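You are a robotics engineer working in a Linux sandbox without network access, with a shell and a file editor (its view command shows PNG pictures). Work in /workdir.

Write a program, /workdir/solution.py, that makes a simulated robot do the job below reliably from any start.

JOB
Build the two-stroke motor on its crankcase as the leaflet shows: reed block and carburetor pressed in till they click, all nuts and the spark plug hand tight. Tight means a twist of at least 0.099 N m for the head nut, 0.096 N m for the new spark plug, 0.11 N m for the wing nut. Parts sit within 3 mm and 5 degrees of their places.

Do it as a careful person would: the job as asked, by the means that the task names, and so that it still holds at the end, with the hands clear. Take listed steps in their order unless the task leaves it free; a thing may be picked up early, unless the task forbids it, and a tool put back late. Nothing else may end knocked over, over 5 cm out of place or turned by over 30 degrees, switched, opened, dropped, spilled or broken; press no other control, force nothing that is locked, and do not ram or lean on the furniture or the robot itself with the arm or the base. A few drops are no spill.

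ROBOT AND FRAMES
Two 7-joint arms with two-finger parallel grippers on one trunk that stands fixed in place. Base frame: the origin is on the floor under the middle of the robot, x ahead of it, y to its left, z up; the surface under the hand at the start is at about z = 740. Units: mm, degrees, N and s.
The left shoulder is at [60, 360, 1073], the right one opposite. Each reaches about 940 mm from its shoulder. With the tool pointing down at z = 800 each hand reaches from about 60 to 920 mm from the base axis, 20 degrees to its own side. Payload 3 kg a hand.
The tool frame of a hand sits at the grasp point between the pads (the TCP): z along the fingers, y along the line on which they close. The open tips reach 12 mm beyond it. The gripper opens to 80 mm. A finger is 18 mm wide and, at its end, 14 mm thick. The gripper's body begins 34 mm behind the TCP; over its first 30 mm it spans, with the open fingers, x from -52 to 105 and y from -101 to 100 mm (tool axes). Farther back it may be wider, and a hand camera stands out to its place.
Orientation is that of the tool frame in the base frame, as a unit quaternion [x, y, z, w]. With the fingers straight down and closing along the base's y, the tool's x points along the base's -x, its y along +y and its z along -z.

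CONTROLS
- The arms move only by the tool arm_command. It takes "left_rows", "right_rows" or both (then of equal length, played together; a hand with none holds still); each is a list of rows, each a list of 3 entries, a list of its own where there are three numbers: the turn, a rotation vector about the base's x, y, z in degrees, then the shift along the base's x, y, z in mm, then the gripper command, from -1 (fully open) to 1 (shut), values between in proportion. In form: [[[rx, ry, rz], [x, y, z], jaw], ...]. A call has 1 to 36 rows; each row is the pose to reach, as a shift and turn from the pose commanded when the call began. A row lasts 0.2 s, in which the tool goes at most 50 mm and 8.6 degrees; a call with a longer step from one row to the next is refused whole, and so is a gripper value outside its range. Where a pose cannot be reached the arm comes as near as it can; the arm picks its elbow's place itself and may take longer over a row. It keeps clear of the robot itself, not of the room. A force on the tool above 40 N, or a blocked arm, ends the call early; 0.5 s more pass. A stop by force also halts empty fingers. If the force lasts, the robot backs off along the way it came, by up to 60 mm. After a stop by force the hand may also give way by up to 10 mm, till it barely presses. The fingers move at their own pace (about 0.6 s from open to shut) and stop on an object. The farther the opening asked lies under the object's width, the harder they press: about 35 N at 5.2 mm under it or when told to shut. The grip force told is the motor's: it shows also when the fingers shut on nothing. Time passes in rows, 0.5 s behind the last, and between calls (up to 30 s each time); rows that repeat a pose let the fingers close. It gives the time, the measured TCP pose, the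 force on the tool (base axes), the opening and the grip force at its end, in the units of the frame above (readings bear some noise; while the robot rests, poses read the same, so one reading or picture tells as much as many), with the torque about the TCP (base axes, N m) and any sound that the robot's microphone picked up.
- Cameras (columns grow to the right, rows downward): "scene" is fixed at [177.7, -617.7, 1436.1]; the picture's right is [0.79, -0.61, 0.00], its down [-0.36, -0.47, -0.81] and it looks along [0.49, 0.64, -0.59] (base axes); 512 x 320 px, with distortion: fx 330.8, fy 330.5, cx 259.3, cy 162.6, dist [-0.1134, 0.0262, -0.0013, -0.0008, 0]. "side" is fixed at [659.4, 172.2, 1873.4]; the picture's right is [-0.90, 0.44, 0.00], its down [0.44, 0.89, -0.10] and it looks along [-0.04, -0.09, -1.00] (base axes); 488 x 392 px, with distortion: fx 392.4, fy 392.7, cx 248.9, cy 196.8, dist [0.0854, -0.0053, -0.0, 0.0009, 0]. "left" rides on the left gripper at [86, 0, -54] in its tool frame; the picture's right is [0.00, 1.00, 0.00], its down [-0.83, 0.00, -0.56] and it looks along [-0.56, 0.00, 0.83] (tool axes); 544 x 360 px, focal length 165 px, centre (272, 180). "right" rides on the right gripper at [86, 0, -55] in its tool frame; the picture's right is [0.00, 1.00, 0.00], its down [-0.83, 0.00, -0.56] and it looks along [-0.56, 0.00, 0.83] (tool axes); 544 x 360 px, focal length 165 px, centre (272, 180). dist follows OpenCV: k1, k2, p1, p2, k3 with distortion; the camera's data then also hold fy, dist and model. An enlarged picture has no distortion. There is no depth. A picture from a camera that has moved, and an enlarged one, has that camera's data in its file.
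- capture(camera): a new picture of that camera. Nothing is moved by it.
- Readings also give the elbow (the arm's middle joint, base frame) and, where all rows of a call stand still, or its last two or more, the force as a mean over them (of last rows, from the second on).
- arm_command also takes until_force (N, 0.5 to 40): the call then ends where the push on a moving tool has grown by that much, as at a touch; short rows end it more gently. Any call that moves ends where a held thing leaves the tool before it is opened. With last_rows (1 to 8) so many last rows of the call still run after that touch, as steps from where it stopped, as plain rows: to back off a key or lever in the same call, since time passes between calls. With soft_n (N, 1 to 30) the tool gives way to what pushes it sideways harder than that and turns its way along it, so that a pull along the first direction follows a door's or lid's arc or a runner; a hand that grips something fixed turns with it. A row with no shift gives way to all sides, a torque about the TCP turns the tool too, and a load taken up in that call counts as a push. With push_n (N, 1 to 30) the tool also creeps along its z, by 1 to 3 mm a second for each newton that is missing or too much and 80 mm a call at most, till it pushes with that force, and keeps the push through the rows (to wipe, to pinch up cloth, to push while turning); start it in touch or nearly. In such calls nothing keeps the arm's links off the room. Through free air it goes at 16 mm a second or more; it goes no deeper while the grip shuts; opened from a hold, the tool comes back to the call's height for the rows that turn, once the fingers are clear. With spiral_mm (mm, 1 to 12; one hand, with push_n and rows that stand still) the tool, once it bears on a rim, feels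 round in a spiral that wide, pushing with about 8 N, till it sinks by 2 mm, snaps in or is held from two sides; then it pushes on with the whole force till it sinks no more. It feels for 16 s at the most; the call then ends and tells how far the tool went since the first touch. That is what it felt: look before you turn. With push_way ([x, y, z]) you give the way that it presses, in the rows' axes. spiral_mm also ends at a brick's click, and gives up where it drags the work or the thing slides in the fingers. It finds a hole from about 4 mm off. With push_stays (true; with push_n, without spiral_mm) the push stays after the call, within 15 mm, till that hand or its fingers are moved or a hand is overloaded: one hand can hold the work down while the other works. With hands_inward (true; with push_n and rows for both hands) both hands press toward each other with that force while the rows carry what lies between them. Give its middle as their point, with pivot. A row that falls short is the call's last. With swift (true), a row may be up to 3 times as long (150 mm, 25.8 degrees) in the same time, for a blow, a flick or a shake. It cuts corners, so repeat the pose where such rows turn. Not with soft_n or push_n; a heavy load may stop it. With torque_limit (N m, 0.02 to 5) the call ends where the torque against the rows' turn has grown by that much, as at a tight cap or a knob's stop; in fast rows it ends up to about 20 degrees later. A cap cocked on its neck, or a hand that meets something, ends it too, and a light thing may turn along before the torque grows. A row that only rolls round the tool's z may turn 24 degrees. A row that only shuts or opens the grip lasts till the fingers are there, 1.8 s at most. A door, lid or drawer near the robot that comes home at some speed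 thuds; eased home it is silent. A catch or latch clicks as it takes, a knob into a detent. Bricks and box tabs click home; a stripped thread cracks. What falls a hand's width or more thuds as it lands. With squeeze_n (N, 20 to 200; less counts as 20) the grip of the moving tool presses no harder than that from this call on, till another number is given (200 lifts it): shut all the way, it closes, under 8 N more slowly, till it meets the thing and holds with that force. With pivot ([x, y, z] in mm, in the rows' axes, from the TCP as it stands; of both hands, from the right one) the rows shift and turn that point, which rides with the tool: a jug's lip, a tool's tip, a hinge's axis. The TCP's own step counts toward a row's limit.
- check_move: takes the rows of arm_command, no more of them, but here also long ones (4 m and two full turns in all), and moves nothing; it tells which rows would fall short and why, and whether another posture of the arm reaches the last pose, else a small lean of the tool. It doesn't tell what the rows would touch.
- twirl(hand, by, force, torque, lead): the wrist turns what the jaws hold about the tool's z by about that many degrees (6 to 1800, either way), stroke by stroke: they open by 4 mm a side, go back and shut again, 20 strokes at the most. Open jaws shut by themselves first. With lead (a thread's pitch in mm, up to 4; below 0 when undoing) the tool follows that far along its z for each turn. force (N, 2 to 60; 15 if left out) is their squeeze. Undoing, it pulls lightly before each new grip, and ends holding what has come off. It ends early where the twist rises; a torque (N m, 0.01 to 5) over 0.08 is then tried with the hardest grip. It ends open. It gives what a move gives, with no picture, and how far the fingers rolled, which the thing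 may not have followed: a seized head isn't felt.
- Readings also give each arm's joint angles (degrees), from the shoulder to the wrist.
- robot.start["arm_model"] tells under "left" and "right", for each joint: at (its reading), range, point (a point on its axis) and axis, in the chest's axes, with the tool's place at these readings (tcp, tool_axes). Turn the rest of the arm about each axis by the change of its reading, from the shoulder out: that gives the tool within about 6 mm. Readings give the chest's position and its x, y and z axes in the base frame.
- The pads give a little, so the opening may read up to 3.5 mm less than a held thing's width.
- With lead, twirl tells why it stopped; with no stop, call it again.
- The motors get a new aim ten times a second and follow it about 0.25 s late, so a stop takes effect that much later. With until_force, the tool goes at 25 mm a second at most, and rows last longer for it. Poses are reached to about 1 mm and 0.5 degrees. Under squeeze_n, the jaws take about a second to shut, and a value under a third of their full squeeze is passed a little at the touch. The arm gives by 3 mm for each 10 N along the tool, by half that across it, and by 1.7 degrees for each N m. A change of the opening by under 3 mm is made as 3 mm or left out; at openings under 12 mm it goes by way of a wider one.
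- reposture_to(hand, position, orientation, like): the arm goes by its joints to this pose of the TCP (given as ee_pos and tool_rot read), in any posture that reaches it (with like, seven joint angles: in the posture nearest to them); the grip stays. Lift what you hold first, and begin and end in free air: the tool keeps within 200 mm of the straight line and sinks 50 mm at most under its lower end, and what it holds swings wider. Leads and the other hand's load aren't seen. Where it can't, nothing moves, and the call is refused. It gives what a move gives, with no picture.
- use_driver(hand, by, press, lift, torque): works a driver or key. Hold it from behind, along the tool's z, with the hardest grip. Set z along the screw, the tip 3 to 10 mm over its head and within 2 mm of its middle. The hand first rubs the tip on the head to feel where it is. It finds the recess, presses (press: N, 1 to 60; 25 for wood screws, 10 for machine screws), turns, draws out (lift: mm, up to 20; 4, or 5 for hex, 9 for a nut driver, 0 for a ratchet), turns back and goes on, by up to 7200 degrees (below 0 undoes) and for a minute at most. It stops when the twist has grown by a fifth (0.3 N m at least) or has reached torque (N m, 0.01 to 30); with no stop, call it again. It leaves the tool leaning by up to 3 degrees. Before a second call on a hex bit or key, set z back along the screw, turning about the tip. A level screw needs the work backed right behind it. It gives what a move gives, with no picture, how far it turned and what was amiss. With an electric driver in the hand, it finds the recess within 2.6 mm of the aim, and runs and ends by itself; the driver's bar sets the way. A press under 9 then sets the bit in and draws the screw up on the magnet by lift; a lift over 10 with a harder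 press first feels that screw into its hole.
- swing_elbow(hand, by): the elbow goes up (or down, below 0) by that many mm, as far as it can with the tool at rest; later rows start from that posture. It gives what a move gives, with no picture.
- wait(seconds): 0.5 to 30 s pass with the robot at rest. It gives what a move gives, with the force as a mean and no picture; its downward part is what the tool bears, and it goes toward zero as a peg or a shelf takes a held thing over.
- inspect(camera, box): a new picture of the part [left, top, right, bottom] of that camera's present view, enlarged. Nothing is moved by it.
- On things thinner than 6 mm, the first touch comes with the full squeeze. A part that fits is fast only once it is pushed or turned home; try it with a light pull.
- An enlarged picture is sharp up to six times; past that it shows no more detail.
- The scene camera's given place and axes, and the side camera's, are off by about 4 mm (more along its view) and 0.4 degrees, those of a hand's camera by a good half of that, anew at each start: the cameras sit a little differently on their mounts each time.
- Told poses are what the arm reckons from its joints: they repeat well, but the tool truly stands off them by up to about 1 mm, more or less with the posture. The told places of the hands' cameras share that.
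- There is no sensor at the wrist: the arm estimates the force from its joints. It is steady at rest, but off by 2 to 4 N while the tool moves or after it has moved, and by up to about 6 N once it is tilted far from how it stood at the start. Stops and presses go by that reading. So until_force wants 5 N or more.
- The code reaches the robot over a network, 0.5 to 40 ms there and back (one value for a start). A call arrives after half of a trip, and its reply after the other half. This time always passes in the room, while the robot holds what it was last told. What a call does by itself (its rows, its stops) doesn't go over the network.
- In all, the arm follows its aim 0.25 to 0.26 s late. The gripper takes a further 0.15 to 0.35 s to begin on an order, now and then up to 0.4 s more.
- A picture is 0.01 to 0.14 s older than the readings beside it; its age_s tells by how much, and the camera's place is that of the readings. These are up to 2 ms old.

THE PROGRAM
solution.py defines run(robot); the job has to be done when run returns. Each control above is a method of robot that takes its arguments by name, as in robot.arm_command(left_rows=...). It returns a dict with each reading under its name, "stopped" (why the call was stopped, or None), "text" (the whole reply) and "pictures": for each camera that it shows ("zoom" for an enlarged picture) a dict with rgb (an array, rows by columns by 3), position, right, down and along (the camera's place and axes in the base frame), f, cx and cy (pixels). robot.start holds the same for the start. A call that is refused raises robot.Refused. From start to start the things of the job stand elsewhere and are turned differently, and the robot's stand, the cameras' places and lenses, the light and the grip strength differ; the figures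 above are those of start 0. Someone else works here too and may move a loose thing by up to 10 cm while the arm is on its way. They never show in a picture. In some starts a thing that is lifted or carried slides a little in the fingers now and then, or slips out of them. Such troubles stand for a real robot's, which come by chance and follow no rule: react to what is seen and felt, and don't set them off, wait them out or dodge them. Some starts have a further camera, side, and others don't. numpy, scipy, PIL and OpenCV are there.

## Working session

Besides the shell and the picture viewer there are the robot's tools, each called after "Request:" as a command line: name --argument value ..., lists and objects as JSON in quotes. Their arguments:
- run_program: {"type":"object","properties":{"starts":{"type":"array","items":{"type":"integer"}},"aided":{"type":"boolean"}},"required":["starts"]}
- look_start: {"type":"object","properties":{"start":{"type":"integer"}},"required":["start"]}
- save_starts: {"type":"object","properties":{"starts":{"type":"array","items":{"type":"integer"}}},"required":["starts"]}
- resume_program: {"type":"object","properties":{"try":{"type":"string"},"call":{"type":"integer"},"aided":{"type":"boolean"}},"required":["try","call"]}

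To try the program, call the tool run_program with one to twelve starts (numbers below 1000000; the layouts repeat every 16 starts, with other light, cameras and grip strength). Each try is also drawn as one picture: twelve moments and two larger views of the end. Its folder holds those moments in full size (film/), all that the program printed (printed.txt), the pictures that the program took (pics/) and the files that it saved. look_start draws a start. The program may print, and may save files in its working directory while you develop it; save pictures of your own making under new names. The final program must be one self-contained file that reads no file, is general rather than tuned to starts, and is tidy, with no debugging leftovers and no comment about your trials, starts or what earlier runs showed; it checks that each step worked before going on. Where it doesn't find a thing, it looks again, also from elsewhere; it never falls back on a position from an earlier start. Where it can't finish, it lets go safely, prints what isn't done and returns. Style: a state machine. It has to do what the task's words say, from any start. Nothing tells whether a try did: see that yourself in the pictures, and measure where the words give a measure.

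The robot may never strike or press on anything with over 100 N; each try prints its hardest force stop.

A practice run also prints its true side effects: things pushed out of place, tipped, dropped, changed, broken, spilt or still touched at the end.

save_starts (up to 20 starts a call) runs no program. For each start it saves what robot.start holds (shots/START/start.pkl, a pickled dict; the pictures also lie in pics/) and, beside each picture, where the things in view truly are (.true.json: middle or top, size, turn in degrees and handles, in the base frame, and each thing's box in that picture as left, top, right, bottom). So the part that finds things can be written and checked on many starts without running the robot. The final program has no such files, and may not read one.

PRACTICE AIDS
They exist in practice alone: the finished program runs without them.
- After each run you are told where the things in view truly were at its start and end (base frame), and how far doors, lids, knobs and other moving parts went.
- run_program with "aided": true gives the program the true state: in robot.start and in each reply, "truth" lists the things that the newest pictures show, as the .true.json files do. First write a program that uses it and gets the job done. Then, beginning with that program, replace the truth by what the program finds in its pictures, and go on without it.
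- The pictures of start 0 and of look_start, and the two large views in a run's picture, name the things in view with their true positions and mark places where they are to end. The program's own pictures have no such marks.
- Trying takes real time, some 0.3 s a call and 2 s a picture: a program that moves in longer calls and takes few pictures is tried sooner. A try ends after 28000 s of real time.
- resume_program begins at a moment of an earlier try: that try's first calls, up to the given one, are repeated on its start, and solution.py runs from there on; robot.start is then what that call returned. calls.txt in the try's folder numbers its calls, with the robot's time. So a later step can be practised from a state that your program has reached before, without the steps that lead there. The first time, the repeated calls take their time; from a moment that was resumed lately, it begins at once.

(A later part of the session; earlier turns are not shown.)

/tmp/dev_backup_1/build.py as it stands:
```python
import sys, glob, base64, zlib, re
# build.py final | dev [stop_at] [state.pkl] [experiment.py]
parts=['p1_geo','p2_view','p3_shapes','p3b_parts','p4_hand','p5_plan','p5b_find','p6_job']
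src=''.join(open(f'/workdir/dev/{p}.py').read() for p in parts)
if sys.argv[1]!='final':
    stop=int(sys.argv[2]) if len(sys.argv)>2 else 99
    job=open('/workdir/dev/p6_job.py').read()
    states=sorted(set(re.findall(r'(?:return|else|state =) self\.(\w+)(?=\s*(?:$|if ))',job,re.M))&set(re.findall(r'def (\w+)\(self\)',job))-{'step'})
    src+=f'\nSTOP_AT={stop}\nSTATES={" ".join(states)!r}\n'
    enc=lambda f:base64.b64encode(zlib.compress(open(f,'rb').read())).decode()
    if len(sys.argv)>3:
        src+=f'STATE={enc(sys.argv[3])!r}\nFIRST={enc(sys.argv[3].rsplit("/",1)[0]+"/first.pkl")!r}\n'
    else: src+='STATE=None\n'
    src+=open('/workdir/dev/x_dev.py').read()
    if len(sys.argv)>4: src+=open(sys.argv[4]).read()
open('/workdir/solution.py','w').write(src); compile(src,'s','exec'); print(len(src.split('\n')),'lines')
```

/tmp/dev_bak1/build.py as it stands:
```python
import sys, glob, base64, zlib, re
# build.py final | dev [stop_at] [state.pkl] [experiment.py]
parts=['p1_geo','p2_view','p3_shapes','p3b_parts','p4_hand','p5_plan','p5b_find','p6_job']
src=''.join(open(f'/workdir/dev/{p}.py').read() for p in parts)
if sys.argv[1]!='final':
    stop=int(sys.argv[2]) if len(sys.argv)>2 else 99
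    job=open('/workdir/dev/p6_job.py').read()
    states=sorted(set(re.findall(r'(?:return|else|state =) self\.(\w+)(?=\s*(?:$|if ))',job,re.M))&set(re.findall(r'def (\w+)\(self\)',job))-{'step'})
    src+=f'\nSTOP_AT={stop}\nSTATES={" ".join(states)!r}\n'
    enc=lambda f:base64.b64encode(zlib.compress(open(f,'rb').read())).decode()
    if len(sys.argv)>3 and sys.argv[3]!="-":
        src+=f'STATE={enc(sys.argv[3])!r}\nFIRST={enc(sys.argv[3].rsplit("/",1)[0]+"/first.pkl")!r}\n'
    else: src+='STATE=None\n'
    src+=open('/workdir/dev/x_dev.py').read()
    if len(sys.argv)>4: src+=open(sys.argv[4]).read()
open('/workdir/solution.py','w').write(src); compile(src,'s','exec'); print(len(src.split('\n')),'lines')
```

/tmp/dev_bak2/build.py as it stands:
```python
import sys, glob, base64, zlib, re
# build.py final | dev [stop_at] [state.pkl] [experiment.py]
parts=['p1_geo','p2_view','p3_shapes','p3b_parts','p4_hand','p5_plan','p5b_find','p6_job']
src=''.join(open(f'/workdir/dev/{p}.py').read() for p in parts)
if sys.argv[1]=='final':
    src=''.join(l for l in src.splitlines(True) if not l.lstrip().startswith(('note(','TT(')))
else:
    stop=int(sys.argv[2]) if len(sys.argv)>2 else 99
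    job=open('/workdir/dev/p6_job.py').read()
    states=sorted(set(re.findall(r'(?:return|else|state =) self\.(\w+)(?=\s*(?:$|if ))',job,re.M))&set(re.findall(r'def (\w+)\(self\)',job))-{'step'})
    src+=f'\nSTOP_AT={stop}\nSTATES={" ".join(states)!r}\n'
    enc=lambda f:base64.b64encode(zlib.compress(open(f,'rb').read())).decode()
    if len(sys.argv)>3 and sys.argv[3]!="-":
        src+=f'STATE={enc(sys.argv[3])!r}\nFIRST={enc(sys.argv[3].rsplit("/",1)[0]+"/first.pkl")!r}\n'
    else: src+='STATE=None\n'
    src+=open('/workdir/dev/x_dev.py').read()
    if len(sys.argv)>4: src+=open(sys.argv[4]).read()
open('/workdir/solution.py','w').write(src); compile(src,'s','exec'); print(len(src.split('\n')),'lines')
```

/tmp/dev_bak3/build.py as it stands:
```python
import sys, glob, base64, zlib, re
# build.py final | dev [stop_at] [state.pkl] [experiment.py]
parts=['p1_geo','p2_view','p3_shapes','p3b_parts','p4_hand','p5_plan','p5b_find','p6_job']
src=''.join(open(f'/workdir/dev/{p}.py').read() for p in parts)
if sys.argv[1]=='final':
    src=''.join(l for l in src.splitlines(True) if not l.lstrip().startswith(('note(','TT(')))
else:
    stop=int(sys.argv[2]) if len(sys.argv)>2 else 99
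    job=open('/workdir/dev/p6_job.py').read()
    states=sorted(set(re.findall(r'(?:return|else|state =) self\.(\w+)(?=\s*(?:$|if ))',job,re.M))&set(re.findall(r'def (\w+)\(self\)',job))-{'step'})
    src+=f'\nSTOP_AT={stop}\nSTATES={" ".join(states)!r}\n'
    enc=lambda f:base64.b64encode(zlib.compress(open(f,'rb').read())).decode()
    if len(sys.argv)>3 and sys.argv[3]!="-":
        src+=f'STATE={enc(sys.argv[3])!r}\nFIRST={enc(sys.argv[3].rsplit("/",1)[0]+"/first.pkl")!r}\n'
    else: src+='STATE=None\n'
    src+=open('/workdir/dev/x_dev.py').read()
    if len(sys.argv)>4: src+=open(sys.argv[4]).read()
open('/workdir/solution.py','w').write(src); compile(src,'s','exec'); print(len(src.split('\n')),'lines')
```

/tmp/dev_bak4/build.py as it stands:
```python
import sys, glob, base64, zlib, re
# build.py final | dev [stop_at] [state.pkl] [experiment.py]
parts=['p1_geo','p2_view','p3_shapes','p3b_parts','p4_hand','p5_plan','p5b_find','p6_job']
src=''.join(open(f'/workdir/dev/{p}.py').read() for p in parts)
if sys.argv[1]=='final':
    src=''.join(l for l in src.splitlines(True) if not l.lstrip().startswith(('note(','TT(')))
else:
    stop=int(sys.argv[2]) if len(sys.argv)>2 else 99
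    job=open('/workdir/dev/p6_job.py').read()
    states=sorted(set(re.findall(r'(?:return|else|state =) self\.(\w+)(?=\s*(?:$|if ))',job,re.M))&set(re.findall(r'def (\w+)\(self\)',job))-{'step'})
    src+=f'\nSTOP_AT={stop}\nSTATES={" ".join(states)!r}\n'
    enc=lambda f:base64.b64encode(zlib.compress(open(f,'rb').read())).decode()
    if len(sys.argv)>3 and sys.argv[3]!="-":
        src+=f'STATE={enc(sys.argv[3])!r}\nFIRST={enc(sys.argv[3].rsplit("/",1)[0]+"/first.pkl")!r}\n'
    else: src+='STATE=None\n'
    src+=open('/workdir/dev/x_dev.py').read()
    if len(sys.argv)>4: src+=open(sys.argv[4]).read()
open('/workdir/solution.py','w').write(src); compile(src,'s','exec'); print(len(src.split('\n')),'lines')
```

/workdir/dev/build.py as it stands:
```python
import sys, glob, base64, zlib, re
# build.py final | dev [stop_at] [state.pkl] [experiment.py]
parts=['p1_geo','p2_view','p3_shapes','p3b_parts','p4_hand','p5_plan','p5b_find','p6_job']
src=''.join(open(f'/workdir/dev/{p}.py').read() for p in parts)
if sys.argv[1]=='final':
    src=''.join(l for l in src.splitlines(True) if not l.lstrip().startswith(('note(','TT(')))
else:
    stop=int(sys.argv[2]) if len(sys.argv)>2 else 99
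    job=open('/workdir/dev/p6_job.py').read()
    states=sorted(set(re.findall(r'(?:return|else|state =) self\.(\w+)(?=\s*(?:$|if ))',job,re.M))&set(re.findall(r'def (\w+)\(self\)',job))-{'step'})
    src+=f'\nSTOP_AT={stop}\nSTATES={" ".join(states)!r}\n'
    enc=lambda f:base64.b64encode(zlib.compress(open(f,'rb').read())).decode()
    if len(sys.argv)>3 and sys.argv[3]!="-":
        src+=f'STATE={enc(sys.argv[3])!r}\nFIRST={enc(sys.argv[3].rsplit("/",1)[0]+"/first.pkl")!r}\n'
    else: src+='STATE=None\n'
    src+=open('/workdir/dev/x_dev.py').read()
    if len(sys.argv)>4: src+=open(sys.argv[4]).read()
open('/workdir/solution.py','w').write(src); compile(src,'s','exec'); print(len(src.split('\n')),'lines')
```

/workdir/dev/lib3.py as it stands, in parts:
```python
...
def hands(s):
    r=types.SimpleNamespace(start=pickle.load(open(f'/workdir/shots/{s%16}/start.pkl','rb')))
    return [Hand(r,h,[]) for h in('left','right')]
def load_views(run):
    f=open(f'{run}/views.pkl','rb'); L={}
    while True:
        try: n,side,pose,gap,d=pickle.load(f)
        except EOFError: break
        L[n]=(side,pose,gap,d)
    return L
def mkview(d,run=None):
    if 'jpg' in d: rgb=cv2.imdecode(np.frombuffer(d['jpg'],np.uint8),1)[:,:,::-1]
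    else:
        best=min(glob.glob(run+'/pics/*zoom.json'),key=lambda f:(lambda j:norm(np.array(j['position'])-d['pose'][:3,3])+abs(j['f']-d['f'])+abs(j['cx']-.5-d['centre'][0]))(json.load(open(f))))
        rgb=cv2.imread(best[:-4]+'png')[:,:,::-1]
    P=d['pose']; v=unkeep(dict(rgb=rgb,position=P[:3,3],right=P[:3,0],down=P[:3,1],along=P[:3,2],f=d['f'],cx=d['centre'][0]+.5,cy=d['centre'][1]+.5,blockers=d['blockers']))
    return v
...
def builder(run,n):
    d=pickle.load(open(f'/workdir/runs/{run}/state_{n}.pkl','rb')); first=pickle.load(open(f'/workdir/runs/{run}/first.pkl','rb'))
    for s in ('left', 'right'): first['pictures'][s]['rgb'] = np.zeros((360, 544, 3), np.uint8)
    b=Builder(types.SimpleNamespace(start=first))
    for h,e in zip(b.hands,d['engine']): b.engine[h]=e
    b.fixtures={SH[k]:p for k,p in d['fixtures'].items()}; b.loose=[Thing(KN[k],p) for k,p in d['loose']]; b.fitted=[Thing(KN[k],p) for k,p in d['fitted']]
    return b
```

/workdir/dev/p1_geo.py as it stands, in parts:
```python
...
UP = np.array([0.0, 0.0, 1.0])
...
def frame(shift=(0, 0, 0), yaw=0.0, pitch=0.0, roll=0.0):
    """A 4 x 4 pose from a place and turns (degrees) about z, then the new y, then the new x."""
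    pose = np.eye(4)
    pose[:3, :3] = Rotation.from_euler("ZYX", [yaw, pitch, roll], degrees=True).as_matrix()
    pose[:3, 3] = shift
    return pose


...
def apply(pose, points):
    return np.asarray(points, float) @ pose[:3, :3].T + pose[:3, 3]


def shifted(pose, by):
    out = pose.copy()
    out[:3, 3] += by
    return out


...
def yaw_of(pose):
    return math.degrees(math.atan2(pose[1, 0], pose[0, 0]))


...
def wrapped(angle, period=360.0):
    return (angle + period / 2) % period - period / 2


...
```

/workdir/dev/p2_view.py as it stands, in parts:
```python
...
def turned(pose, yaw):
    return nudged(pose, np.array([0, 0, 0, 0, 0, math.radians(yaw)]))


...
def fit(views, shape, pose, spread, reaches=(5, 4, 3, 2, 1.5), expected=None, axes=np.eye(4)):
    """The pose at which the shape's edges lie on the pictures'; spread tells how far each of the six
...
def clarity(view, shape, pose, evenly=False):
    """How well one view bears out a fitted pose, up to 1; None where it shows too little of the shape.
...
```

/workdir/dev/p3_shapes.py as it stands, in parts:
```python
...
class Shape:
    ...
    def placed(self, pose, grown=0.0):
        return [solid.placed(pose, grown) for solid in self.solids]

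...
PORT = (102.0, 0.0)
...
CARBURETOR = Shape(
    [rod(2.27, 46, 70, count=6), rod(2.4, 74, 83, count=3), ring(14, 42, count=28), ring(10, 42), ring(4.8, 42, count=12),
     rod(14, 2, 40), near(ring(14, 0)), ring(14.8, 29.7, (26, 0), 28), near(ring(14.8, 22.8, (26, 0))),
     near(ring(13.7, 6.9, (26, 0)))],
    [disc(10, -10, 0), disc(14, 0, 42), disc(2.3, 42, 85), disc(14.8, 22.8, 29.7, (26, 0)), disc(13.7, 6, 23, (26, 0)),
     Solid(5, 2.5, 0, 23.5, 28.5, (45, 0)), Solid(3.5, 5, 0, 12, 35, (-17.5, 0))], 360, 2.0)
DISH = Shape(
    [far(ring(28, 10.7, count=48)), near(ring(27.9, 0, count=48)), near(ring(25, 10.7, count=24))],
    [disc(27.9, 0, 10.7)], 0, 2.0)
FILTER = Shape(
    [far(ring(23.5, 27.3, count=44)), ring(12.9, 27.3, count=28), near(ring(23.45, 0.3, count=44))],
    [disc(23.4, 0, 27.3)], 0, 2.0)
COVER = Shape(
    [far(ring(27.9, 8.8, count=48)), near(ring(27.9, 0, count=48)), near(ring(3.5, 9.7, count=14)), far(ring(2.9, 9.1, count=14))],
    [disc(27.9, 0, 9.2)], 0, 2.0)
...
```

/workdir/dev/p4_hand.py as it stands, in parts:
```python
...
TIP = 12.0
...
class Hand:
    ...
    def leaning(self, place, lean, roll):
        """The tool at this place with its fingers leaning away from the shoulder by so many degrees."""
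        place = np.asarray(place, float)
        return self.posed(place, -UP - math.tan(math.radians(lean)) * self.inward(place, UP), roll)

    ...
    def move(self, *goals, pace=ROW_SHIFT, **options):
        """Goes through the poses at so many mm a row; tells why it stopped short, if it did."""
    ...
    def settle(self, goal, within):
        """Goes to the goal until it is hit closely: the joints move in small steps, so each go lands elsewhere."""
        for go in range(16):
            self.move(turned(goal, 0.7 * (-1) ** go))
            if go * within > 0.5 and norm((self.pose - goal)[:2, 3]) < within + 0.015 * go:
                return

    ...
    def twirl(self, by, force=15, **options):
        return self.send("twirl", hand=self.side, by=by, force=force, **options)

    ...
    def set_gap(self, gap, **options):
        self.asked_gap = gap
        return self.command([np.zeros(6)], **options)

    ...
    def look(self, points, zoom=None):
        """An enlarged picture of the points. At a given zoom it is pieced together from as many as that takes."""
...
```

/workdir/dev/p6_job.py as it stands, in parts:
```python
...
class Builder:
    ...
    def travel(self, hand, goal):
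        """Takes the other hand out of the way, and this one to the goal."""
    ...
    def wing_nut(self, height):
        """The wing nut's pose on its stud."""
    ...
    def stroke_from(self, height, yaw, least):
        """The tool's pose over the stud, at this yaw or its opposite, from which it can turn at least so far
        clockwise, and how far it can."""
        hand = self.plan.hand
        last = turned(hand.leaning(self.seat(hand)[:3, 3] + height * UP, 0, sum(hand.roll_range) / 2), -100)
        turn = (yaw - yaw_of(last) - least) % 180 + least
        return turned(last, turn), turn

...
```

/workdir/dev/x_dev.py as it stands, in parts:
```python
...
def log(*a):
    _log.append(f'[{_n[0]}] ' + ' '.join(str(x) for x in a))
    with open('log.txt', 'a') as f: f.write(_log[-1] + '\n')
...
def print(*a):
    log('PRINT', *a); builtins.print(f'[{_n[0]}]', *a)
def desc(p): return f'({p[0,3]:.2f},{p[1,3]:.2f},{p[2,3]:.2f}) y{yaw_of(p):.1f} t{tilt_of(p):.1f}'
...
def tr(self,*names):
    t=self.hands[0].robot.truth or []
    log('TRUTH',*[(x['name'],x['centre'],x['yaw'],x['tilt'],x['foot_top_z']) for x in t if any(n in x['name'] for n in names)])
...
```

```bash
cd /workdir; cat > dev/e9.py <<'E'

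def stroke(self,by,torque,force=40):
    hand=self.plan.hand
    self.travel(hand,self.stroke_from(22+TIP,self.nut_yaw+90,45)[0]); hand.set_gap(42)
    p=self.wing_nut(0.2)
    start,_=self.stroke_from(0.2+6+TIP,yaw_of(p)+90,45)
    hand.move(shifted(start,(hand.pose-start)[2,3]*UP)); hand.move(start,pace=4,until_force=8)
    start[:2,3]=p[:2,3]; hand.settle(start,0.35)
    stop=hand.twirl(by,force,torque=torque)
    hand.set_gap(42); q=self.wing_nut(0.2); hand.move(shifted(hand.pose,20*UP))
    d=wrapped(yaw_of(q)-yaw_of(p),180); self.total-=d; self.nut_yaw=yaw_of(q)
    log('STROKE',by,torque,'turned',round(-d,1),'total',round(self.total,1),'yaw',round(yaw_of(q),1),str(stop)[:30],self.sounds[-2:])
    return stop
def measure(self,tag):
    hand=self.plan.hand; E=self.engine[hand]; hand.asked_gap=80
    pose=hand.leaning(apply(E,(PORT[0],PORT[1],100)),35,0)@frame((0,0,-45))
    self.travel(hand,pose); hand.settle(pose,0.3)
    v=hand.look(apply(E,[(x,y,z) for x in (PORT[0]-30,PORT[0]+45) for y in (-30,30) for z in (20,115)]),6)
    cv2.imwrite(f'm_{tag}.png',v.rgb[::-1,::-1,::-1].astype(np.uint8)); log('MEASURE',tag,desc(hand.pose))
    tr(self,'wing','carb','cover','dish','pleat')
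def EXPERIMENT(self):
    import types
    hand=self.hands[1]
    self.fitted.pop(); self.plan=types.SimpleNamespace(hand=hand,thing=None); self.nut_yaw=38; self.total=0
    measure(self,'A')
    for k in range(3): stroke(self,-24,1.0)
    measure(self,'B')
    for k in range(3): stroke(self,-40,1.0)
    measure(self,'C')
    E=self.engine[hand]
    g=hand.leaning(apply(E,(*PORT,88+2+TIP)),0,-40)
    self.travel(hand,shifted(g,40*UP)); hand.set_gap(72); hand.move(g,pace=4,until_force=8); hand.set_gap(0,squeeze_n=20)
    log('COVER GRIP',hand.gap); hand.move(turned(hand.pose,-25)); hand.set_gap(72,squeeze_n=200); hand.move(shifted(hand.pose,40*UP))
    measure(self,'D')
    for k in range(3): stroke(self,40,0.16)
    measure(self,'E')
    for k in range(9):
        if 'torque' in str(stroke(self,24,0.16)): break
    measure(self,'F')
    return None
E
python dev/build.py dev 99 runs/058_start203/state_647.pkl dev/e9.py
```

```text
2137 lines
```

Request:
resume_program --try "058_start203" --call 647 --aided true

```text
start 203: the program ran to its end; ended at 2029 s after 241 calls; force stops 0; side effects: none; picture: runs/060_start203/film.png
truly, at the start (base frame, mm): base gasket middle [687.0, 360.0, 761.0], turned -76.0 degrees; finned cylinder middle [859.0, 227.0, 766.0], turned -85.0 degrees; head gasket middle [716.0, 244.0, 761.0], turned -76.0 degrees; cylinder head middle [848.0, 410.0, 754.0], turned -58.0 degrees; head washer middle [613.0, 357.0, 760.0], turned -76.0 degrees; head washer middle [625.0, 309.0, 760.0], turned -76.0 degrees; head washer middle [638.0, 260.0, 760.0], turned -76.0 degrees; head washer middle [650.0, 212.0, 760.0], turned -76.0 degrees; filter dish middle [743.0, -148.0, 745.0], turned -61.0 degrees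; pleated filter middle [744.0, -230.0, 754.0], turned -92.0 degrees; filter cover middle [746.0, -328.0, 745.0], turned -89.0 degrees; head nut middle [574.0, -71.0, 746.0], turned -59.0 degrees; head nut middle [656.0, -172.0, 746.0], turned -62.0 degrees; head nut middle [690.0, -231.0, 746.0], turned -82.0 degrees; head nut middle [588.0, -231.0, 746.0], turned -53.0 degrees; new spark plug middle [896.0, -179.0, 789.0], turned -113.0 degrees
truly, at the end (base frame, mm): base gasket middle [735.0, 81.0, 821.0], turned -90.0 degrees; finned cylinder middle [735.0, 88.0, 848.0], turned -90.0 degrees; head gasket middle [735.0, 80.0, 874.0], turned -90.0 degrees; cylinder head middle [735.0, 80.0, 889.0], turned -90.0 degrees; head washer middle [715.0, 53.0, 901.0], turned 14.0 degrees; head washer middle [715.0, 107.0, 901.0], turned -17.0 degrees; head washer middle [755.0, 54.0, 901.0], turned -31.0 degrees; filter dish middle [735.0, -21.0, 889.0], turned -79.0 degrees; pleated filter middle [735.0, -22.0, 900.0], turned -79.0 degrees; filter cover middle [735.0, -22.0, 912.0], turned 4.0 degrees; head nut middle [755.0, 53.0, 909.0], turned -40.0 degrees; head nut middle [715.0, 107.0, 909.0], turned -28.0 degrees; head nut middle [715.0, 53.0, 909.0], turned -47.0 degrees; head nut middle [755.0, 107.0, 909.0], turned -33.0 degrees; new spark plug middle [735.0, 80.0, 926.0], turned -135.0 degrees; reed block middle [735.0, -22.0, 820.0], turned -92.0 degrees
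```

```bash
cd /workdir; grep -E "STROKE|MEASURE|COVER GRIP|heard|PRINT" runs/060_start203/log.txt | cut -c1-200; python - <<'E'
import cv2,numpy as np
ims=[cv2.imread(f'/workdir/runs/060_start203/m_{t}.png') for t in 'AC']
print(ims[0].shape)
cv2.imwrite('/tmp/a.png',np.hstack(ims))
E
```

```text
[658] MEASURE A (711.30,-32.90,956.10) y-152.6 t145.0
[670] STROKE -24 1.0 turned -23.7 total -23.7 yaw 63.0 None ['snap', 'snap']
[682] STROKE -24 1.0 turned -24.6 total -48.3 yaw 87.7 None ['snap', 'snap']
[694] STROKE -24 1.0 turned -23.8 total -72.1 yaw -68.4 None ['snap', 'snap']
[710] MEASURE B (711.80,-32.90,955.90) y-153.9 t145.0
[722] STROKE -40 1.0 turned -23.4 total -95.6 yaw -28.6 None ['snap', 'snap']
[740] STROKE -40 1.0 turned -40.1 total -135.7 yaw 11.5 None ['snap', 'snap']
[753] STROKE -40 1.0 turned -42.5 total -178.2 yaw 51.5 None ['snap', 'snap']
[768] MEASURE C (711.20,-32.80,955.50) y-153.8 t145.1
[772] COVER GRIP 54.4
[786] MEASURE D (711.80,-32.90,955.70) y-153.9 t145.0
[802] STROKE 40 0.16 turned 39.6 total -138.6 yaw 11.8 None ['snap', 'snap']
[814] STROKE 40 0.16 turned 39.8 total -98.8 yaw -28.1 None ['snap', 'snap']
[826] STROKE 40 0.16 turned 40.0 total -58.8 yaw -68.1 None ['snap', 'snap']
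[840] MEASURE E (711.70,-33.10,955.50) y-152.6 t145.0
[853] STROKE 24 0.16 turned 40.2 total -18.6 yaw 87.9 None ['snap', 'snap']
[865] STROKE 24 0.16 turned 24.0 total 5.4 yaw 64.0 None ['snap', 'snap']
[877] STROKE 24 0.16 turned 10.0 total 15.4 yaw 54.0 the twist at the wrist rose to ['snap', 'snap']
[888] MEASURE F (711.40,-33.00,955.50) y-153.9 t145.0
(1080, 1088, 3)
```

View /tmp/a.png

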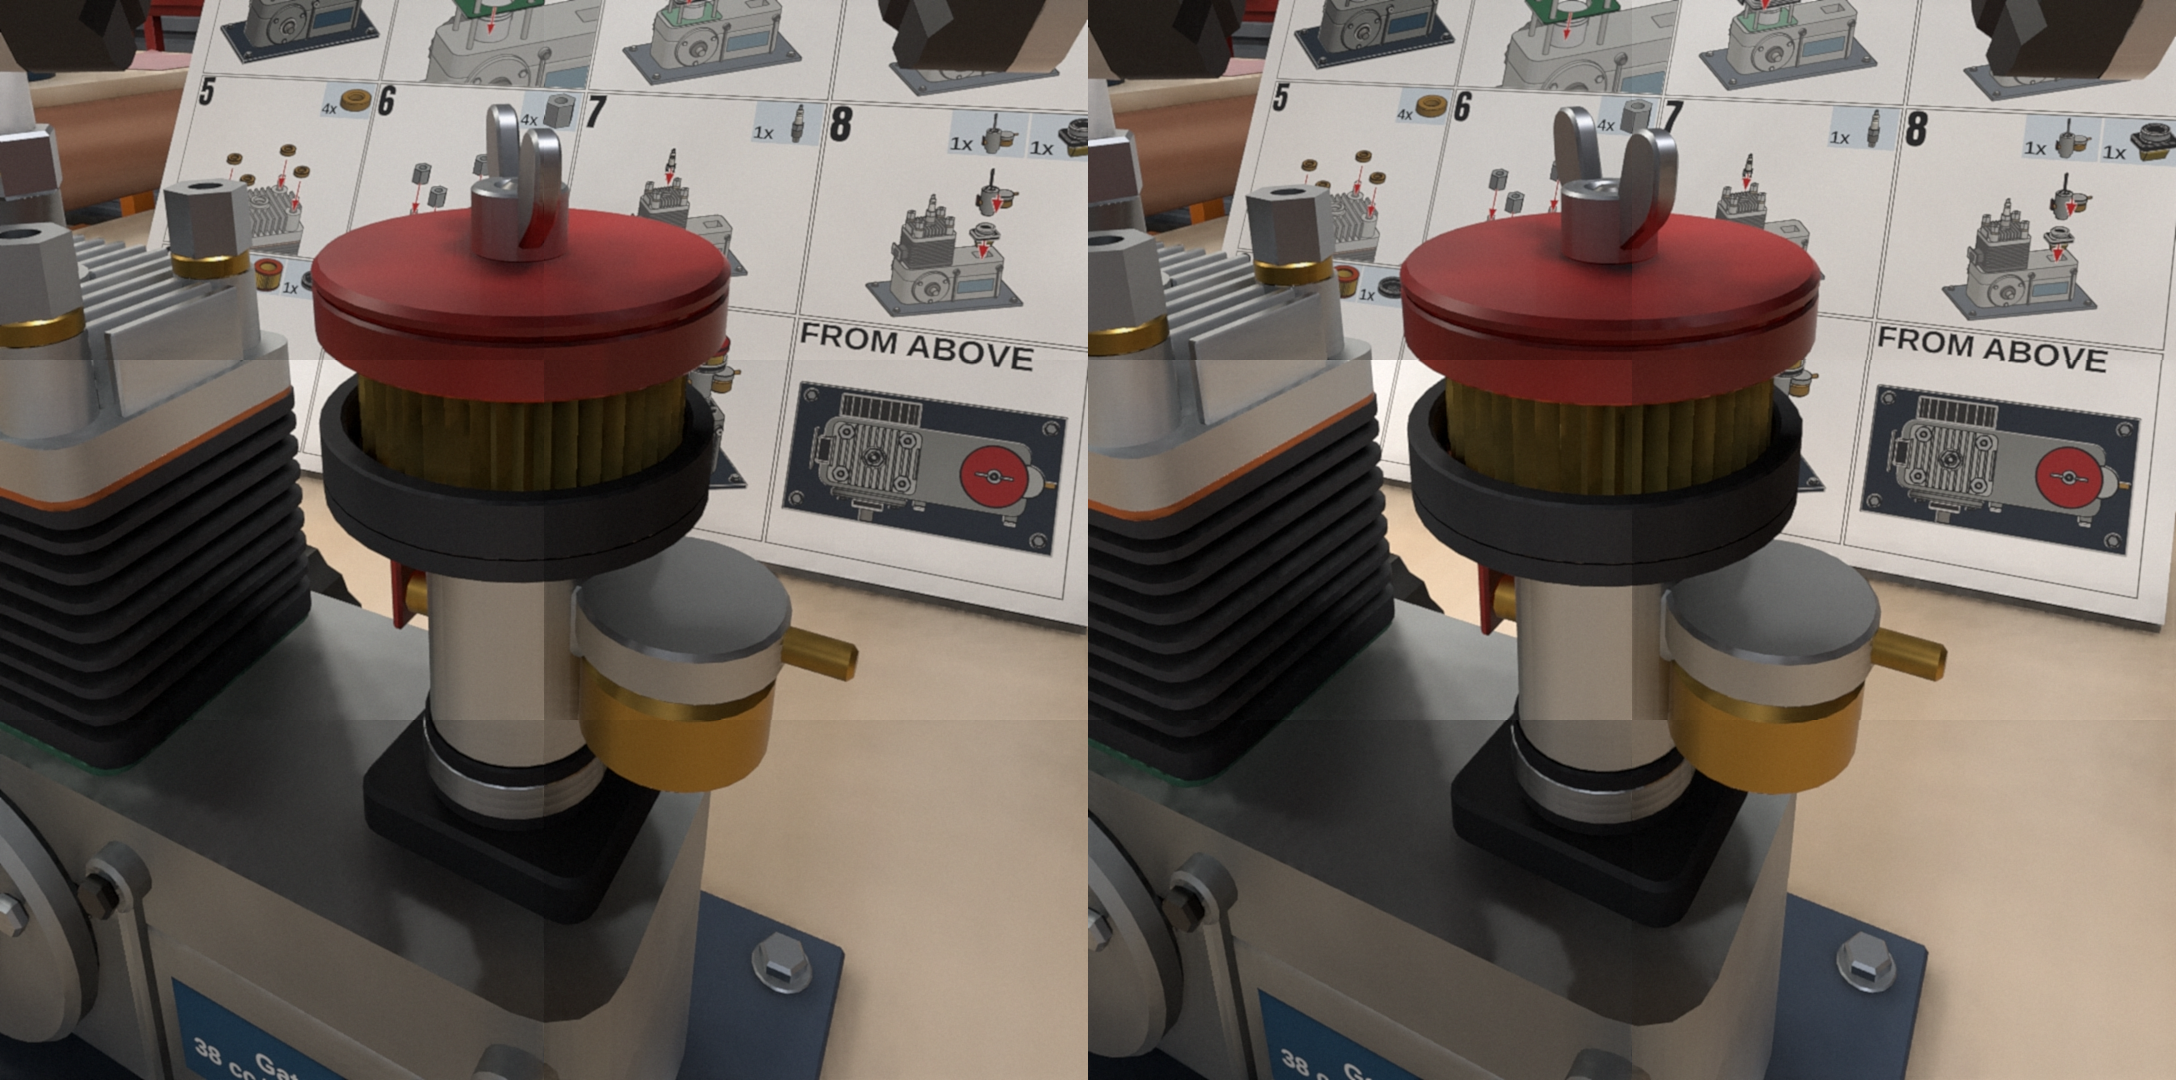

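```bash
cd /workdir; cat > /tmp/t55.py <<'E'
exec(open('/workdir/dev/lib3.py').read())
run='/workdir/runs/060_start203'; L=load_views(run)
b=builder('058_start203',647); E=b.engine[b.hands[1]]
ims=[]
for tag,n in zip('ABCDEF',(658,710,768,786,840,888)):
    v=mkview(L[n][3]); out=[]
    P={}
    for nm,S,h in (('carb',CARBURETOR,21),('dish',DISH,63),('cover',COVER,88)):
        v2=mkview(L[n][3])
        for S2,h2 in ((DISH,63),(FILTER,66),(COVER,88)):
            if h2>h: v2.blockers+=S2.placed(E@frame((*PORT,h2)))
        p=E@frame((*PORT,h))
        P[nm]=fit([v2],S,p,np.array([2,2,2,0.01,0.01,2 if nm=='carb' else .01]),(12,8,5,3,2))
        out.append(f'{nm} {(P[nm]-p)[:3,3]} {clarity(v2,S,P[nm]) or 0:.2f}')
    print(tag,*out)
# template tracking
A=cv2.imread(run+'/m_A.png',0).astype(np.float32)
def shift(box,B):
    x0,y0,x1,y1=box; T=cv2.GaussianBlur(A,(0,0),1)[y0:y1,x0:x1]; S=cv2.GaussianBlur(B,(0,0),1)[y0-15:y1+15,x0-15:x1+15]
    r=cv2.matchTemplate(S,T,cv2.TM_CCOEFF_NORMED); y,x=np.unravel_index(r.argmax(),r.shape)
    f=lambda a,b,c:0.5*(a-c)/(a-2*b+c)
    return y-15+(f(r[y-1,x],r[y,x],r[y+1,x]) if 0<y<30 else 0)
boxes={'nutbase':(474,235,505,270),'cover':(440,300,535,345),'coverlow':(440,380,535,415),'dishtop':(440,470,535,500),'dishlow':(440,555,535,595),'boot':(440,735,535,830)}
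for t in 'BCDEF':
    B=cv2.imread(run+f'/m_{t}.png',0).astype(np.float32); s={k:shift(bx,B) for k,bx in boxes.items()}
    print(t,{k:round(float(s[k]-s['dishlow']),2) for k in s})
E
python /tmp/t55.py
```

```text
A carb [ 0.12 -0.18  0.09] 0.00 dish [ 0.47  0.32 -0.32] 0.76 cover [ 0.03 -0.4  -0.92] 0.50
B carb [ 0.19 -0.36  0.47] 0.00 dish [0.54 0.15 0.12] 0.78 cover [ 0.09 -0.56 -0.46] 0.52
C carb [ 0.03 -0.07  0.28] 0.00 dish [ 0.6   0.48 -0.29] 0.78 cover [ 0.32 -0.25 -0.91] 0.55
D carb [ 0.32 -0.2   0.09] 0.00 dish [ 0.68  0.34 -0.26] 0.77 cover [-1.24 -0.7  -0.28] 0.51
E carb [ 0.18 -0.43  0.36] 0.00 dish [ 0.54  0.19 -0.06] 0.75 cover [ 0.07 -0.19 -0.69] 0.49
F carb [ 0.15 -0.28  0.22] 0.00 dish [ 0.49  0.33 -0.15] 0.77 cover [-0.41 -0.4  -0.51] 0.50
B {'nutbase': -0.98, 'cover': -1.75, 'coverlow': -1.61, 'dishtop': -0.32, 'dishlow': 0.0, 'boot': 0.27}
C {'nutbase': -2.13, 'cover': -0.77, 'coverlow': -0.44, 'dishtop': 0.12, 'dishlow': 0.0, 'boot': 0.29}
D {'nutbase': -3.11, 'cover': -0.26, 'coverlow': 0.2, 'dishtop': -0.37, 'dishlow': 0.0, 'boot': 0.17}
E {'nutbase': -1.53, 'cover': -1.88, 'coverlow': -1.65, 'dishtop': -1.67, 'dishlow': 0.0, 'boot': 1.31}
F {'nutbase': -0.45, 'cover': -1.04, 'coverlow': -0.44, 'dishtop': -0.17, 'dishlow': 0.0, 'boot': 0.75}
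```

```bash
cd /workdir; diff runs/055_start112/solution.py runs/058_start203/solution.py | cut -c1-220 | grep '^[<>]' | head -150
```

```text
<     if len(edges) < 8:
>     if len(edges) < 8 or len(shifts) == 0:
>     def not_under(self, pose, height):
>         return shifted(pose, max(0.0, height - apply(pose, self.hull)[:, 2].min()) * UP)
> 
<     [Solid(14, 11, 0, -20, 0), Solid(20.7, 17.7, 5.4, 0, 8.2), disc(14.8, 9, 19.5)], 180, 1.8)
>     [Solid(12, 2.5, 0, -20, -9), Solid(12, 8, 0, -9, 0), Solid(20.7, 17.7, 5.4, 0, 8.2), disc(14.8, 9, 19.5)], 180, 1.8)
> HEAD_SIDE = [rectangle(39, 29, 7, 0, count=10), rectangle(39, 29, 7, 9, count=10), ring(5, 0, count=10),
>              *(ring(3.1, 0, stud, 6) for stud in STUDS),
>              *(line((fin + face, 28.8, 11), (fin + face, 28.8, 22), 3) for fin in range(-18, 19, 6) for face in (-1.1, 1.1))]
< REED_SIDE = [REED.edges, *(line((x, 10, -1), (x, 2, -19), 8) for x in (-14, 14)), line((-13, 1.5, -20), (13, 1.5, -20), 8)]
> REED_SIDE = [
>     *(outline(20.9, 17.9, 5.4, z, count=count) for z in (8.2, 0.7) for outline, count in ((rectangle, 8), (round_corners, 3))),
>     ring(14.8, 21), ring(11.5, 21), near(ring(15.5, 16.3)), near(ring(15.5, 11)), rectangle(12.3, 2.8, 0.5, -20, count=4),
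>     *(line((13 * x, 10 * y, -5.5), (12.3 * x, 2.8 * y, -20), 8) for x in (-1, 1) for y in (-1, 1))]
<     A makeshift grip only serves to bring the part to a better place."""
>     A makeshift grip only serves to bring the part to a better place. In a blind one, the hand's camera can't judge
>     where the part lies in the fingers."""
>     blind: bool = False
<     def fallen(self, attitude, edges, grip, lean=0.0):
<         """This part lying in that attitude, in which it shows these edges. It may be stood up with some lean."""
<         return replace(self, shape=self.shape.tipped(attitude, edges, 0.5), tint=None, grips=(grip,), clear=0.36, upright=self,
>     def fallen(self, attitude, edges, *grips, lean=0.0):
>         """This part lying in that attitude, in which it shows these edges. It may be stood up with some lean;
>         with no grips, it is tipped over onto its base."""
>         return replace(self, shape=self.shape.tipped(attitude, edges, 0.5), tint=None, grips=grips, clear=0.36, upright=self,
<                   20, (0, 0), "press", stands=False)
>                   20, (0, 0), "press")
< FILTER_DISH = Kind("filter dish", DISH, 0, Tint(19, 3), (Grip(56, (2,), ALL_ROUND, pitch=30),), 43, (0, 0))
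> FILTER_DISH = Kind("filter dish", DISH, 0, Tint(19, 3), (Grip(56, (2.8,), ALL_ROUND, pitch=30),), 43, (0, 0))
<                     (Grip(56, (2,), ALL_ROUND, pitch=25),), 12, (0, 0))
>                     (Grip(56, (2.4,), ALL_ROUND, pitch=25),), 12, (0, 0))
<     HEAD_NUT.fallen(frame((-6, 0, 6.5), pitch=90), NUT_SIDE,
<                     Grip(15, (1.5,), BY_SIDES, pitch=50, places=(5, 2), room=5, makeshift=True), lean=15),
<     SPARK_PLUG.fallen(frame((-20, 0, 8), pitch=90), PLUG_SIDE, Grip(18, (1.5,), BY_SIDES, pitch=50, room=6)),
<     REED_BLOCK.fallen(frame((0, 0, 15), pitch=55) @ frame(yaw=90), REED_SIDE,
<                       Grip(30.8, (14.8,), BY_SIDES, pitch=50, places=(20.6,), room=6, squeeze=20, give=16)),
>     HEAD_NUT.fallen(frame((-6, 0, 6.5), pitch=90) @ frame(yaw=30), NUT_SIDE,
>                     Grip(14.6, (1.5,), BY_SIDES, pitch=50, places=(5, 2), room=5, makeshift=True), lean=15),
>     SPARK_PLUG.fallen(frame((-20, 0, 8), pitch=90), PLUG_SIDE,
>                       Grip(10.4, (2.5,), BY_SIDES, pitch=50, places=(20,), room=6, blind=True)),
>     *(REED_BLOCK.fallen(frame((0, 0, height), pitch=tilt) @ frame(yaw=side), REED_SIDE,
>                         Grip(30.8, (14.5,), BY_SIDES, pitch=50, places=(place,), room=6, squeeze=20, give=16, blind=True))
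>       for height, tilt, side, place in ((15, 55, 90, 20.6), (18.9, 66, 0, 22.8))),
<                   Grip(4.6, (5,), BY_SIDES, pitch=55, places=(30,), room=6)) for side in (-90, 90)),
>                   Grip(4.6, (5,), BY_SIDES, pitch=55, places=(30,), room=6, blind=True)) for side in (-90, 90)),
>     CYLINDER_HEAD.fallen(frame((0, 12, 29), roll=90), HEAD_SIDE),
>     """Whether the part's top face has its colour, as far as a highlight lets that be seen."""
<     red, green, blue = np.median(np.log(view.colour(spots) + 8), axis=0)
<     return tint.red[0] < red - green < tint.red[1] and tint.yellow[0] < green - blue < tint.yellow[1]
>     colour = np.median(view.colour(spots), axis=0)
>     ratios, burnt_out = -np.diff(np.log(colour + 8)), (colour[:2] > 240) | (colour.min() > 185)
>     return all((low < ratio or burnt) and ratio < high for ratio, burnt, (low, high) in zip(ratios, burnt_out, (tint.red, tint.yellow)))
<             for tilt in (16, 32) for way in range(0, shape.period or 1, 45) if shape.radius > 23 and kind.stands and not kind.upright]
>             for tilt in (16, 32) for way in range(0, shape.period or 1, 45) if shape.radius > 23 and (kind.grips if kind.upright else kind.stands)]
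<                 seen.append((clear - 0.03 * max(0.0, afloat - 1), Thing(kind, pose)))
>                 seen.append((clear - 0.03 * max(0.0, afloat - 1), Thing(kind, kind.shape.not_under(pose, bench))))
< SEARCH_ROLLS = (0, -130, 80)
> SEARCH_ROLLS, SEARCH_OFFSETS = (0, -130, 80), (0, 0, 0, 0, 300, -300, 150, -150, 0, -400, 400)
< SEATED = 2.6
> SEATED, THREAD_LEAD = 2.6, 4.5
<     def upright_at(self, place, gap):
<         """The hand, and its upright pose, that get best to this place in the crankcase's frame."""
>     def easiest(self, ways, gap):
>         """Of these hands and poses, the least awkward."""
<         ways = [(hand, frame(apply(self.engine[hand], place), yaw, 180)) for hand in self.hands for yaw in range(0, 360, 15)]
>     def upright_at(self, place, gap):
>         """The hand, and its upright pose, that get best to this place in the crankcase's frame."""
>         return self.easiest([(hand, frame(apply(self.engine[hand], place), yaw, 180))
>                              for hand in self.hands for yaw in ALL_ROUND], gap)
> 
>         if plan.grip.blind:
>             return
<         place = self.lost[part]
>             place = self.lost[part] + (0, SEARCH_OFFSETS[self.searches % len(SEARCH_OFFSETS)], 0)
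>             place[1] = np.clip(place[1], -520, 520)
>     def tip_over(self):
>         """Pushes a part that stands on its edge over onto its base, with the fingertips."""
>         thing = next(thing for thing in self.loose if not thing.kind.grips)
>         way = -(thing.pose @ inverse(thing.kind.righting))[:3, 2] * (1, 1, 0)
>         place = apply(thing.pose, (thing.kind.shape.hull[:, 2].max() + TIP - 10) * UP) - 38 * way
>         hand, start = self.easiest([(hand, hand.leaning(place, lean, roll))
>                                     for hand in self.hands for lean in (0, 15, 30) for roll in SEARCH_ROLLS], 0)
>         self.travel(hand, shifted(start, 50 * UP))
>         hand.set_gap(0)
>         self.lose(thing, place + 80 * way)
>         surely(hand.move(start, pace=5, until_force=8))
>         hand.move(shifted(start, 58 * way), pace=4, until_force=15)
>         surely(hand.move(shifted(hand.aim, 50 * UP)))
>         return self.choose
> 
>         if not things[0].kind.grips:
>             return self.tip_over
<         rise = part.entry if part.finish == "screw" else 0.0
>         rise = part.entry - THREAD_LEAD if part.finish == "screw" else 0.0
<         return [thing for thing in self.loose if thing.kind.part is not kind and thing.kind.rest != RACK_HEIGHT
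>         return [thing for thing in self.loose if thing.kind.part is not kind and thing.kind.rest != RACK_HEIGHT and thing.kind.grips
<         pose = fit([view], shape, pose, lying(shape, 3, 0.05, 8))
>         pose = fit([view], shape, pose, lying(shape, 3, 1.5 if shape.radius > 20 else 0.05, 8))
<         thing.pose = pose
>         thing.pose = shape.not_under(pose, self.bench(hand) - 0.2)
<             thing.pose = turned(pose, 180)
>             thing.pose = turned(thing.pose, 180)
<             pose, clear = track(view, shape, [thing.pose], square(0.4 * shape.step, 3), 0.4 * shape.step,
<                                 lying(shape, 3, 2, 3), np.eye(4))
<             if clear < 0.25:
<                 raise Setback("it isn't between the fingers")
<             thing.pose = pose
>             if not plan.grip.blind:
>                 pose, clear = track(view, shape, [thing.pose], square(0.4 * shape.step, 3), 0.4 * shape.step,
>                                     lying(shape, 3, 2, 3), np.eye(4))
>                 if clear < 0.25:
>                     raise Setback("it isn't between the fingers")
>                 thing.pose = pose
<         stop = hand.move(self.target(max(kind.entry - 6, bottom)), pace=0.8, until_force=6)
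>         stop = hand.move(self.target(bottom if kind.finish == "screw" else max(kind.entry - 6, bottom)), pace=0.8, until_force=6)
< STATES='approach calibrate_cameras carry choose find_crankcase finish give_up grip insert press_home recover regrip release run_down screw search set_down survey tighten verify'
> STATES='approach calibrate_cameras carry choose find_crankcase finish give_up grip insert press_home recover regrip release run_down screw search set_down survey tighten tip_over verify'
```

```bash
cd /workdir; for r in runs/058_start20{0,1,2,5,3,4,6,7} runs/055_start11{2,6,7,8} runs/055_start12{1,4}; do echo "${r:9} "; awk '/INSERT wing/{f=1} /RUN_DOWN/{f=0} f' $r/log.txt | grep -E "arm_c|first down" | sed -n '3,6p' | sed -E 's/ +/ /g; s/M \[[^]]*\]//; s/t [0-9.]+ q \[[^]]*\]//; s/\[[0-9]+\]//; s/arm_c//' | cut -c1-110 | tr '\n' '|'; echo; done
```

```text
start200 
  r 6 {'until_force': 6} [736.3, -22.2, 941.6] F [-0.7, -1.0, 2.6]  gap 29.9 27.7  | NOTE first down to 8.23 False|  r 1 [736.3, -22.4, 940.4] F [0.6, -0.1, -0.1]  gap 42.9 0.1  |  r 4 [736.3, -22.7, 976.9] F [-0.4, -0.4, 0.3]  gap 42.9 0.0  |
start201 
  r 7 {'until_force': 6} [736.1, -22.2, 941.4] F [-2.1, 0.8, 4.4]  gap 29.8 30.7  | NOTE first down to 8.43 False|  r 1 {'until_force': 10} [735.8, -22.0, 940.2] F [-3.8, 0.5, 4.8]  gap 29.8 30.7  |  r 1 [736.4, -21.6, 939.2] F [-0.6, 1.6, -0.3]  gap 42.9 0.0  |
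start202 
  r 6 {'until_force': 6} [734.3, -20.9, 940.2] F [-1.8, 1.6, 2.9]  gap 29.7 34.8  | NOTE first down to 7.71 False|  r 1 [734.4, -20.9, 940.2] F [-1.8, 1.6, 2.9]  gap 42.9 0.0  |  r 4 [734.6, -20.9, 976.9] F [-1.5, 2.7, -0.3]  gap 42.9 0.1  |
start205 
  r 6 {'until_force': 6} [736.3, -22.9, 941.2] F [0.8, -0.3, 3.2]  gap 29.8 37.8  | NOTE first down to 9.12 False|  r 1 {'until_force': 10} [736.2, -22.7, 940.9] F [0.2, -0.5, 4.7]  gap 29.8 38.0  |  r 1 [736.2, -22.6, 938.4] F [1.0, -0.6, 0.5]  gap 42.7 0.0  |
start203 
  r 6 {'until_force': 6} [735.4, -21.4, 940.2] F [0.3, -0.5, 2.5]  gap 29.9 35.8  | NOTE first down to 7.82 False|  r 1 [735.4, -21.4, 940.2] F [0.5, -0.4, 2.3]  gap 42.8 0.1  |  r 4 [735.3, -21.7, 977.0] F [-0.9, -0.7, -0.6]  gap 42.8 0.0  |
start204 
  r 7 {'until_force': 6} [736.0, -21.2, 941.4] F [-0.6, -1.6, 5.6]  gap 29.9 31.8  | NOTE first down to 8.65 False|  r 1 {'until_force': 10} [735.3, -21.3, 938.3] F [-0.5, 0.3, 2.4]  gap 29.9 32.5  heard: pop stopped in row 1|  r 1 [735.2, -21.3, 938.2] F [0.0, 0.2, 2.0]  gap 42.9 0.0  heard: snap|
start206 
  r 6 {'until_force': 6} [735.5, -21.2, 941.8] F [-1.0, 1.4, 4.3]  gap 29.8 29.5  | NOTE first down to 8.77 False|  r 1 {'until_force': 10} [735.0, -21.2, 941.2] F [-1.8, 1.2, 2.9]  gap 29.8 28.7  |  r 1 [734.8, -21.2, 939.0] F [-0.6, 2.2, 1.4]  gap 42.7 0.1  |
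start207 
  r 8 {'until_force': 6} [734.9, -21.8, 940.2] F [0.3, -1.8, 0.1]  gap 29.7 42.2  | NOTE first down to 5.8 False|  r 1 [734.9, -21.8, 940.2] F [0.5, -1.6, 0.2]  gap 42.7 0.0  |  r 4 [734.9, -21.5, 978.2] F [0.1, -0.4, -1.0]  gap 42.7 0.0  |
start112 
  r 7 {'until_force': 6} [735.7, -21.4, 942.3] F [0.4, 0.4, 5.8]  gap 29.7 40.8  | NOTE first down to 8.39 False|  r 1 {'until_force': 10} [735.6, -21.4, 942.1] F [-0.4, -0.2, 7.3]  gap 29.7 41.6  |  r 1 [735.4, -21.5, 942.0] F [1.3, -0.2, 1.7]  gap 42.7 0.0  |
start116 
  r 6 {'until_force': 6} [735.7, -21.6, 941.1] F [-1.0, -0.6, 2.1]  gap 29.8 38.8  | NOTE first down to 8.65 False|  r 1 {'until_force': 10} [735.6, -21.6, 940.9] F [-1.5, -1.0, 4.0]  gap 29.8 38.9  |  r 1 [735.7, -21.5, 938.6] F [-0.6, -0.4, 0.5]  gap 42.6 0.0  |
start117 
  r 6 {'until_force': 6} [736.9, -222.7, 940.7] F [0.8, -0.4, 2.2]  gap 29.6 34.4  | NOTE first down to 8.55 False|  r 1 [736.5, -222.5, 939.6] F [0.8, 0.0, 0.2]  gap 42.6 0.1  |  r 4 [736.6, -222.9, 976.5] F [0.2, 0.0, 0.4]  gap 42.6 0.0  |
start118 
  r 6 {'until_force': 6} [735.4, -22.3, 939.6] F [0.1, -1.2, 2.2]  gap 29.6 41.8  | NOTE first down to 7.14 False|  r 1 [735.4, -22.3, 939.5] F [0.1, -1.3, 2.3]  gap 42.6 0.0  |  r 4 [736.0, -22.3, 975.8] F [1.2, -0.5, -0.9]  gap 42.6 0.1  |
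start121 
  r 6 {'until_force': 6} [732.7, -22.2, 941.0] F [-1.2, -1.2, 2.1]  gap 29.8 37.3  | NOTE first down to 8.73 False|  r 1 {'until_force': 10} [733.6, -22.4, 938.3] F [-2.1, -0.5, -3.0]  gap 29.8 37.4  heard: pop|  r 1 [733.6, -22.3, 938.3] F [-0.9, 0.0, -2.4]  gap 42.7 0.1  heard: pop, snap|
start124 
  r 7 {'until_force': 6} [736.3, -21.8, 941.6] F [-1.7, 0.4, 2.7]  gap 29.7 43.5  | NOTE first down to 8.77 False|  r 1 {'until_force': 10} [736.2, -21.9, 941.4] F [-2.4, -0.1, 4.3]  gap 29.7 43.5  |  r 1 [736.0, -21.9, 941.3] F [-0.6, 0.7, -0.6]  gap 42.6 0.2  |
```

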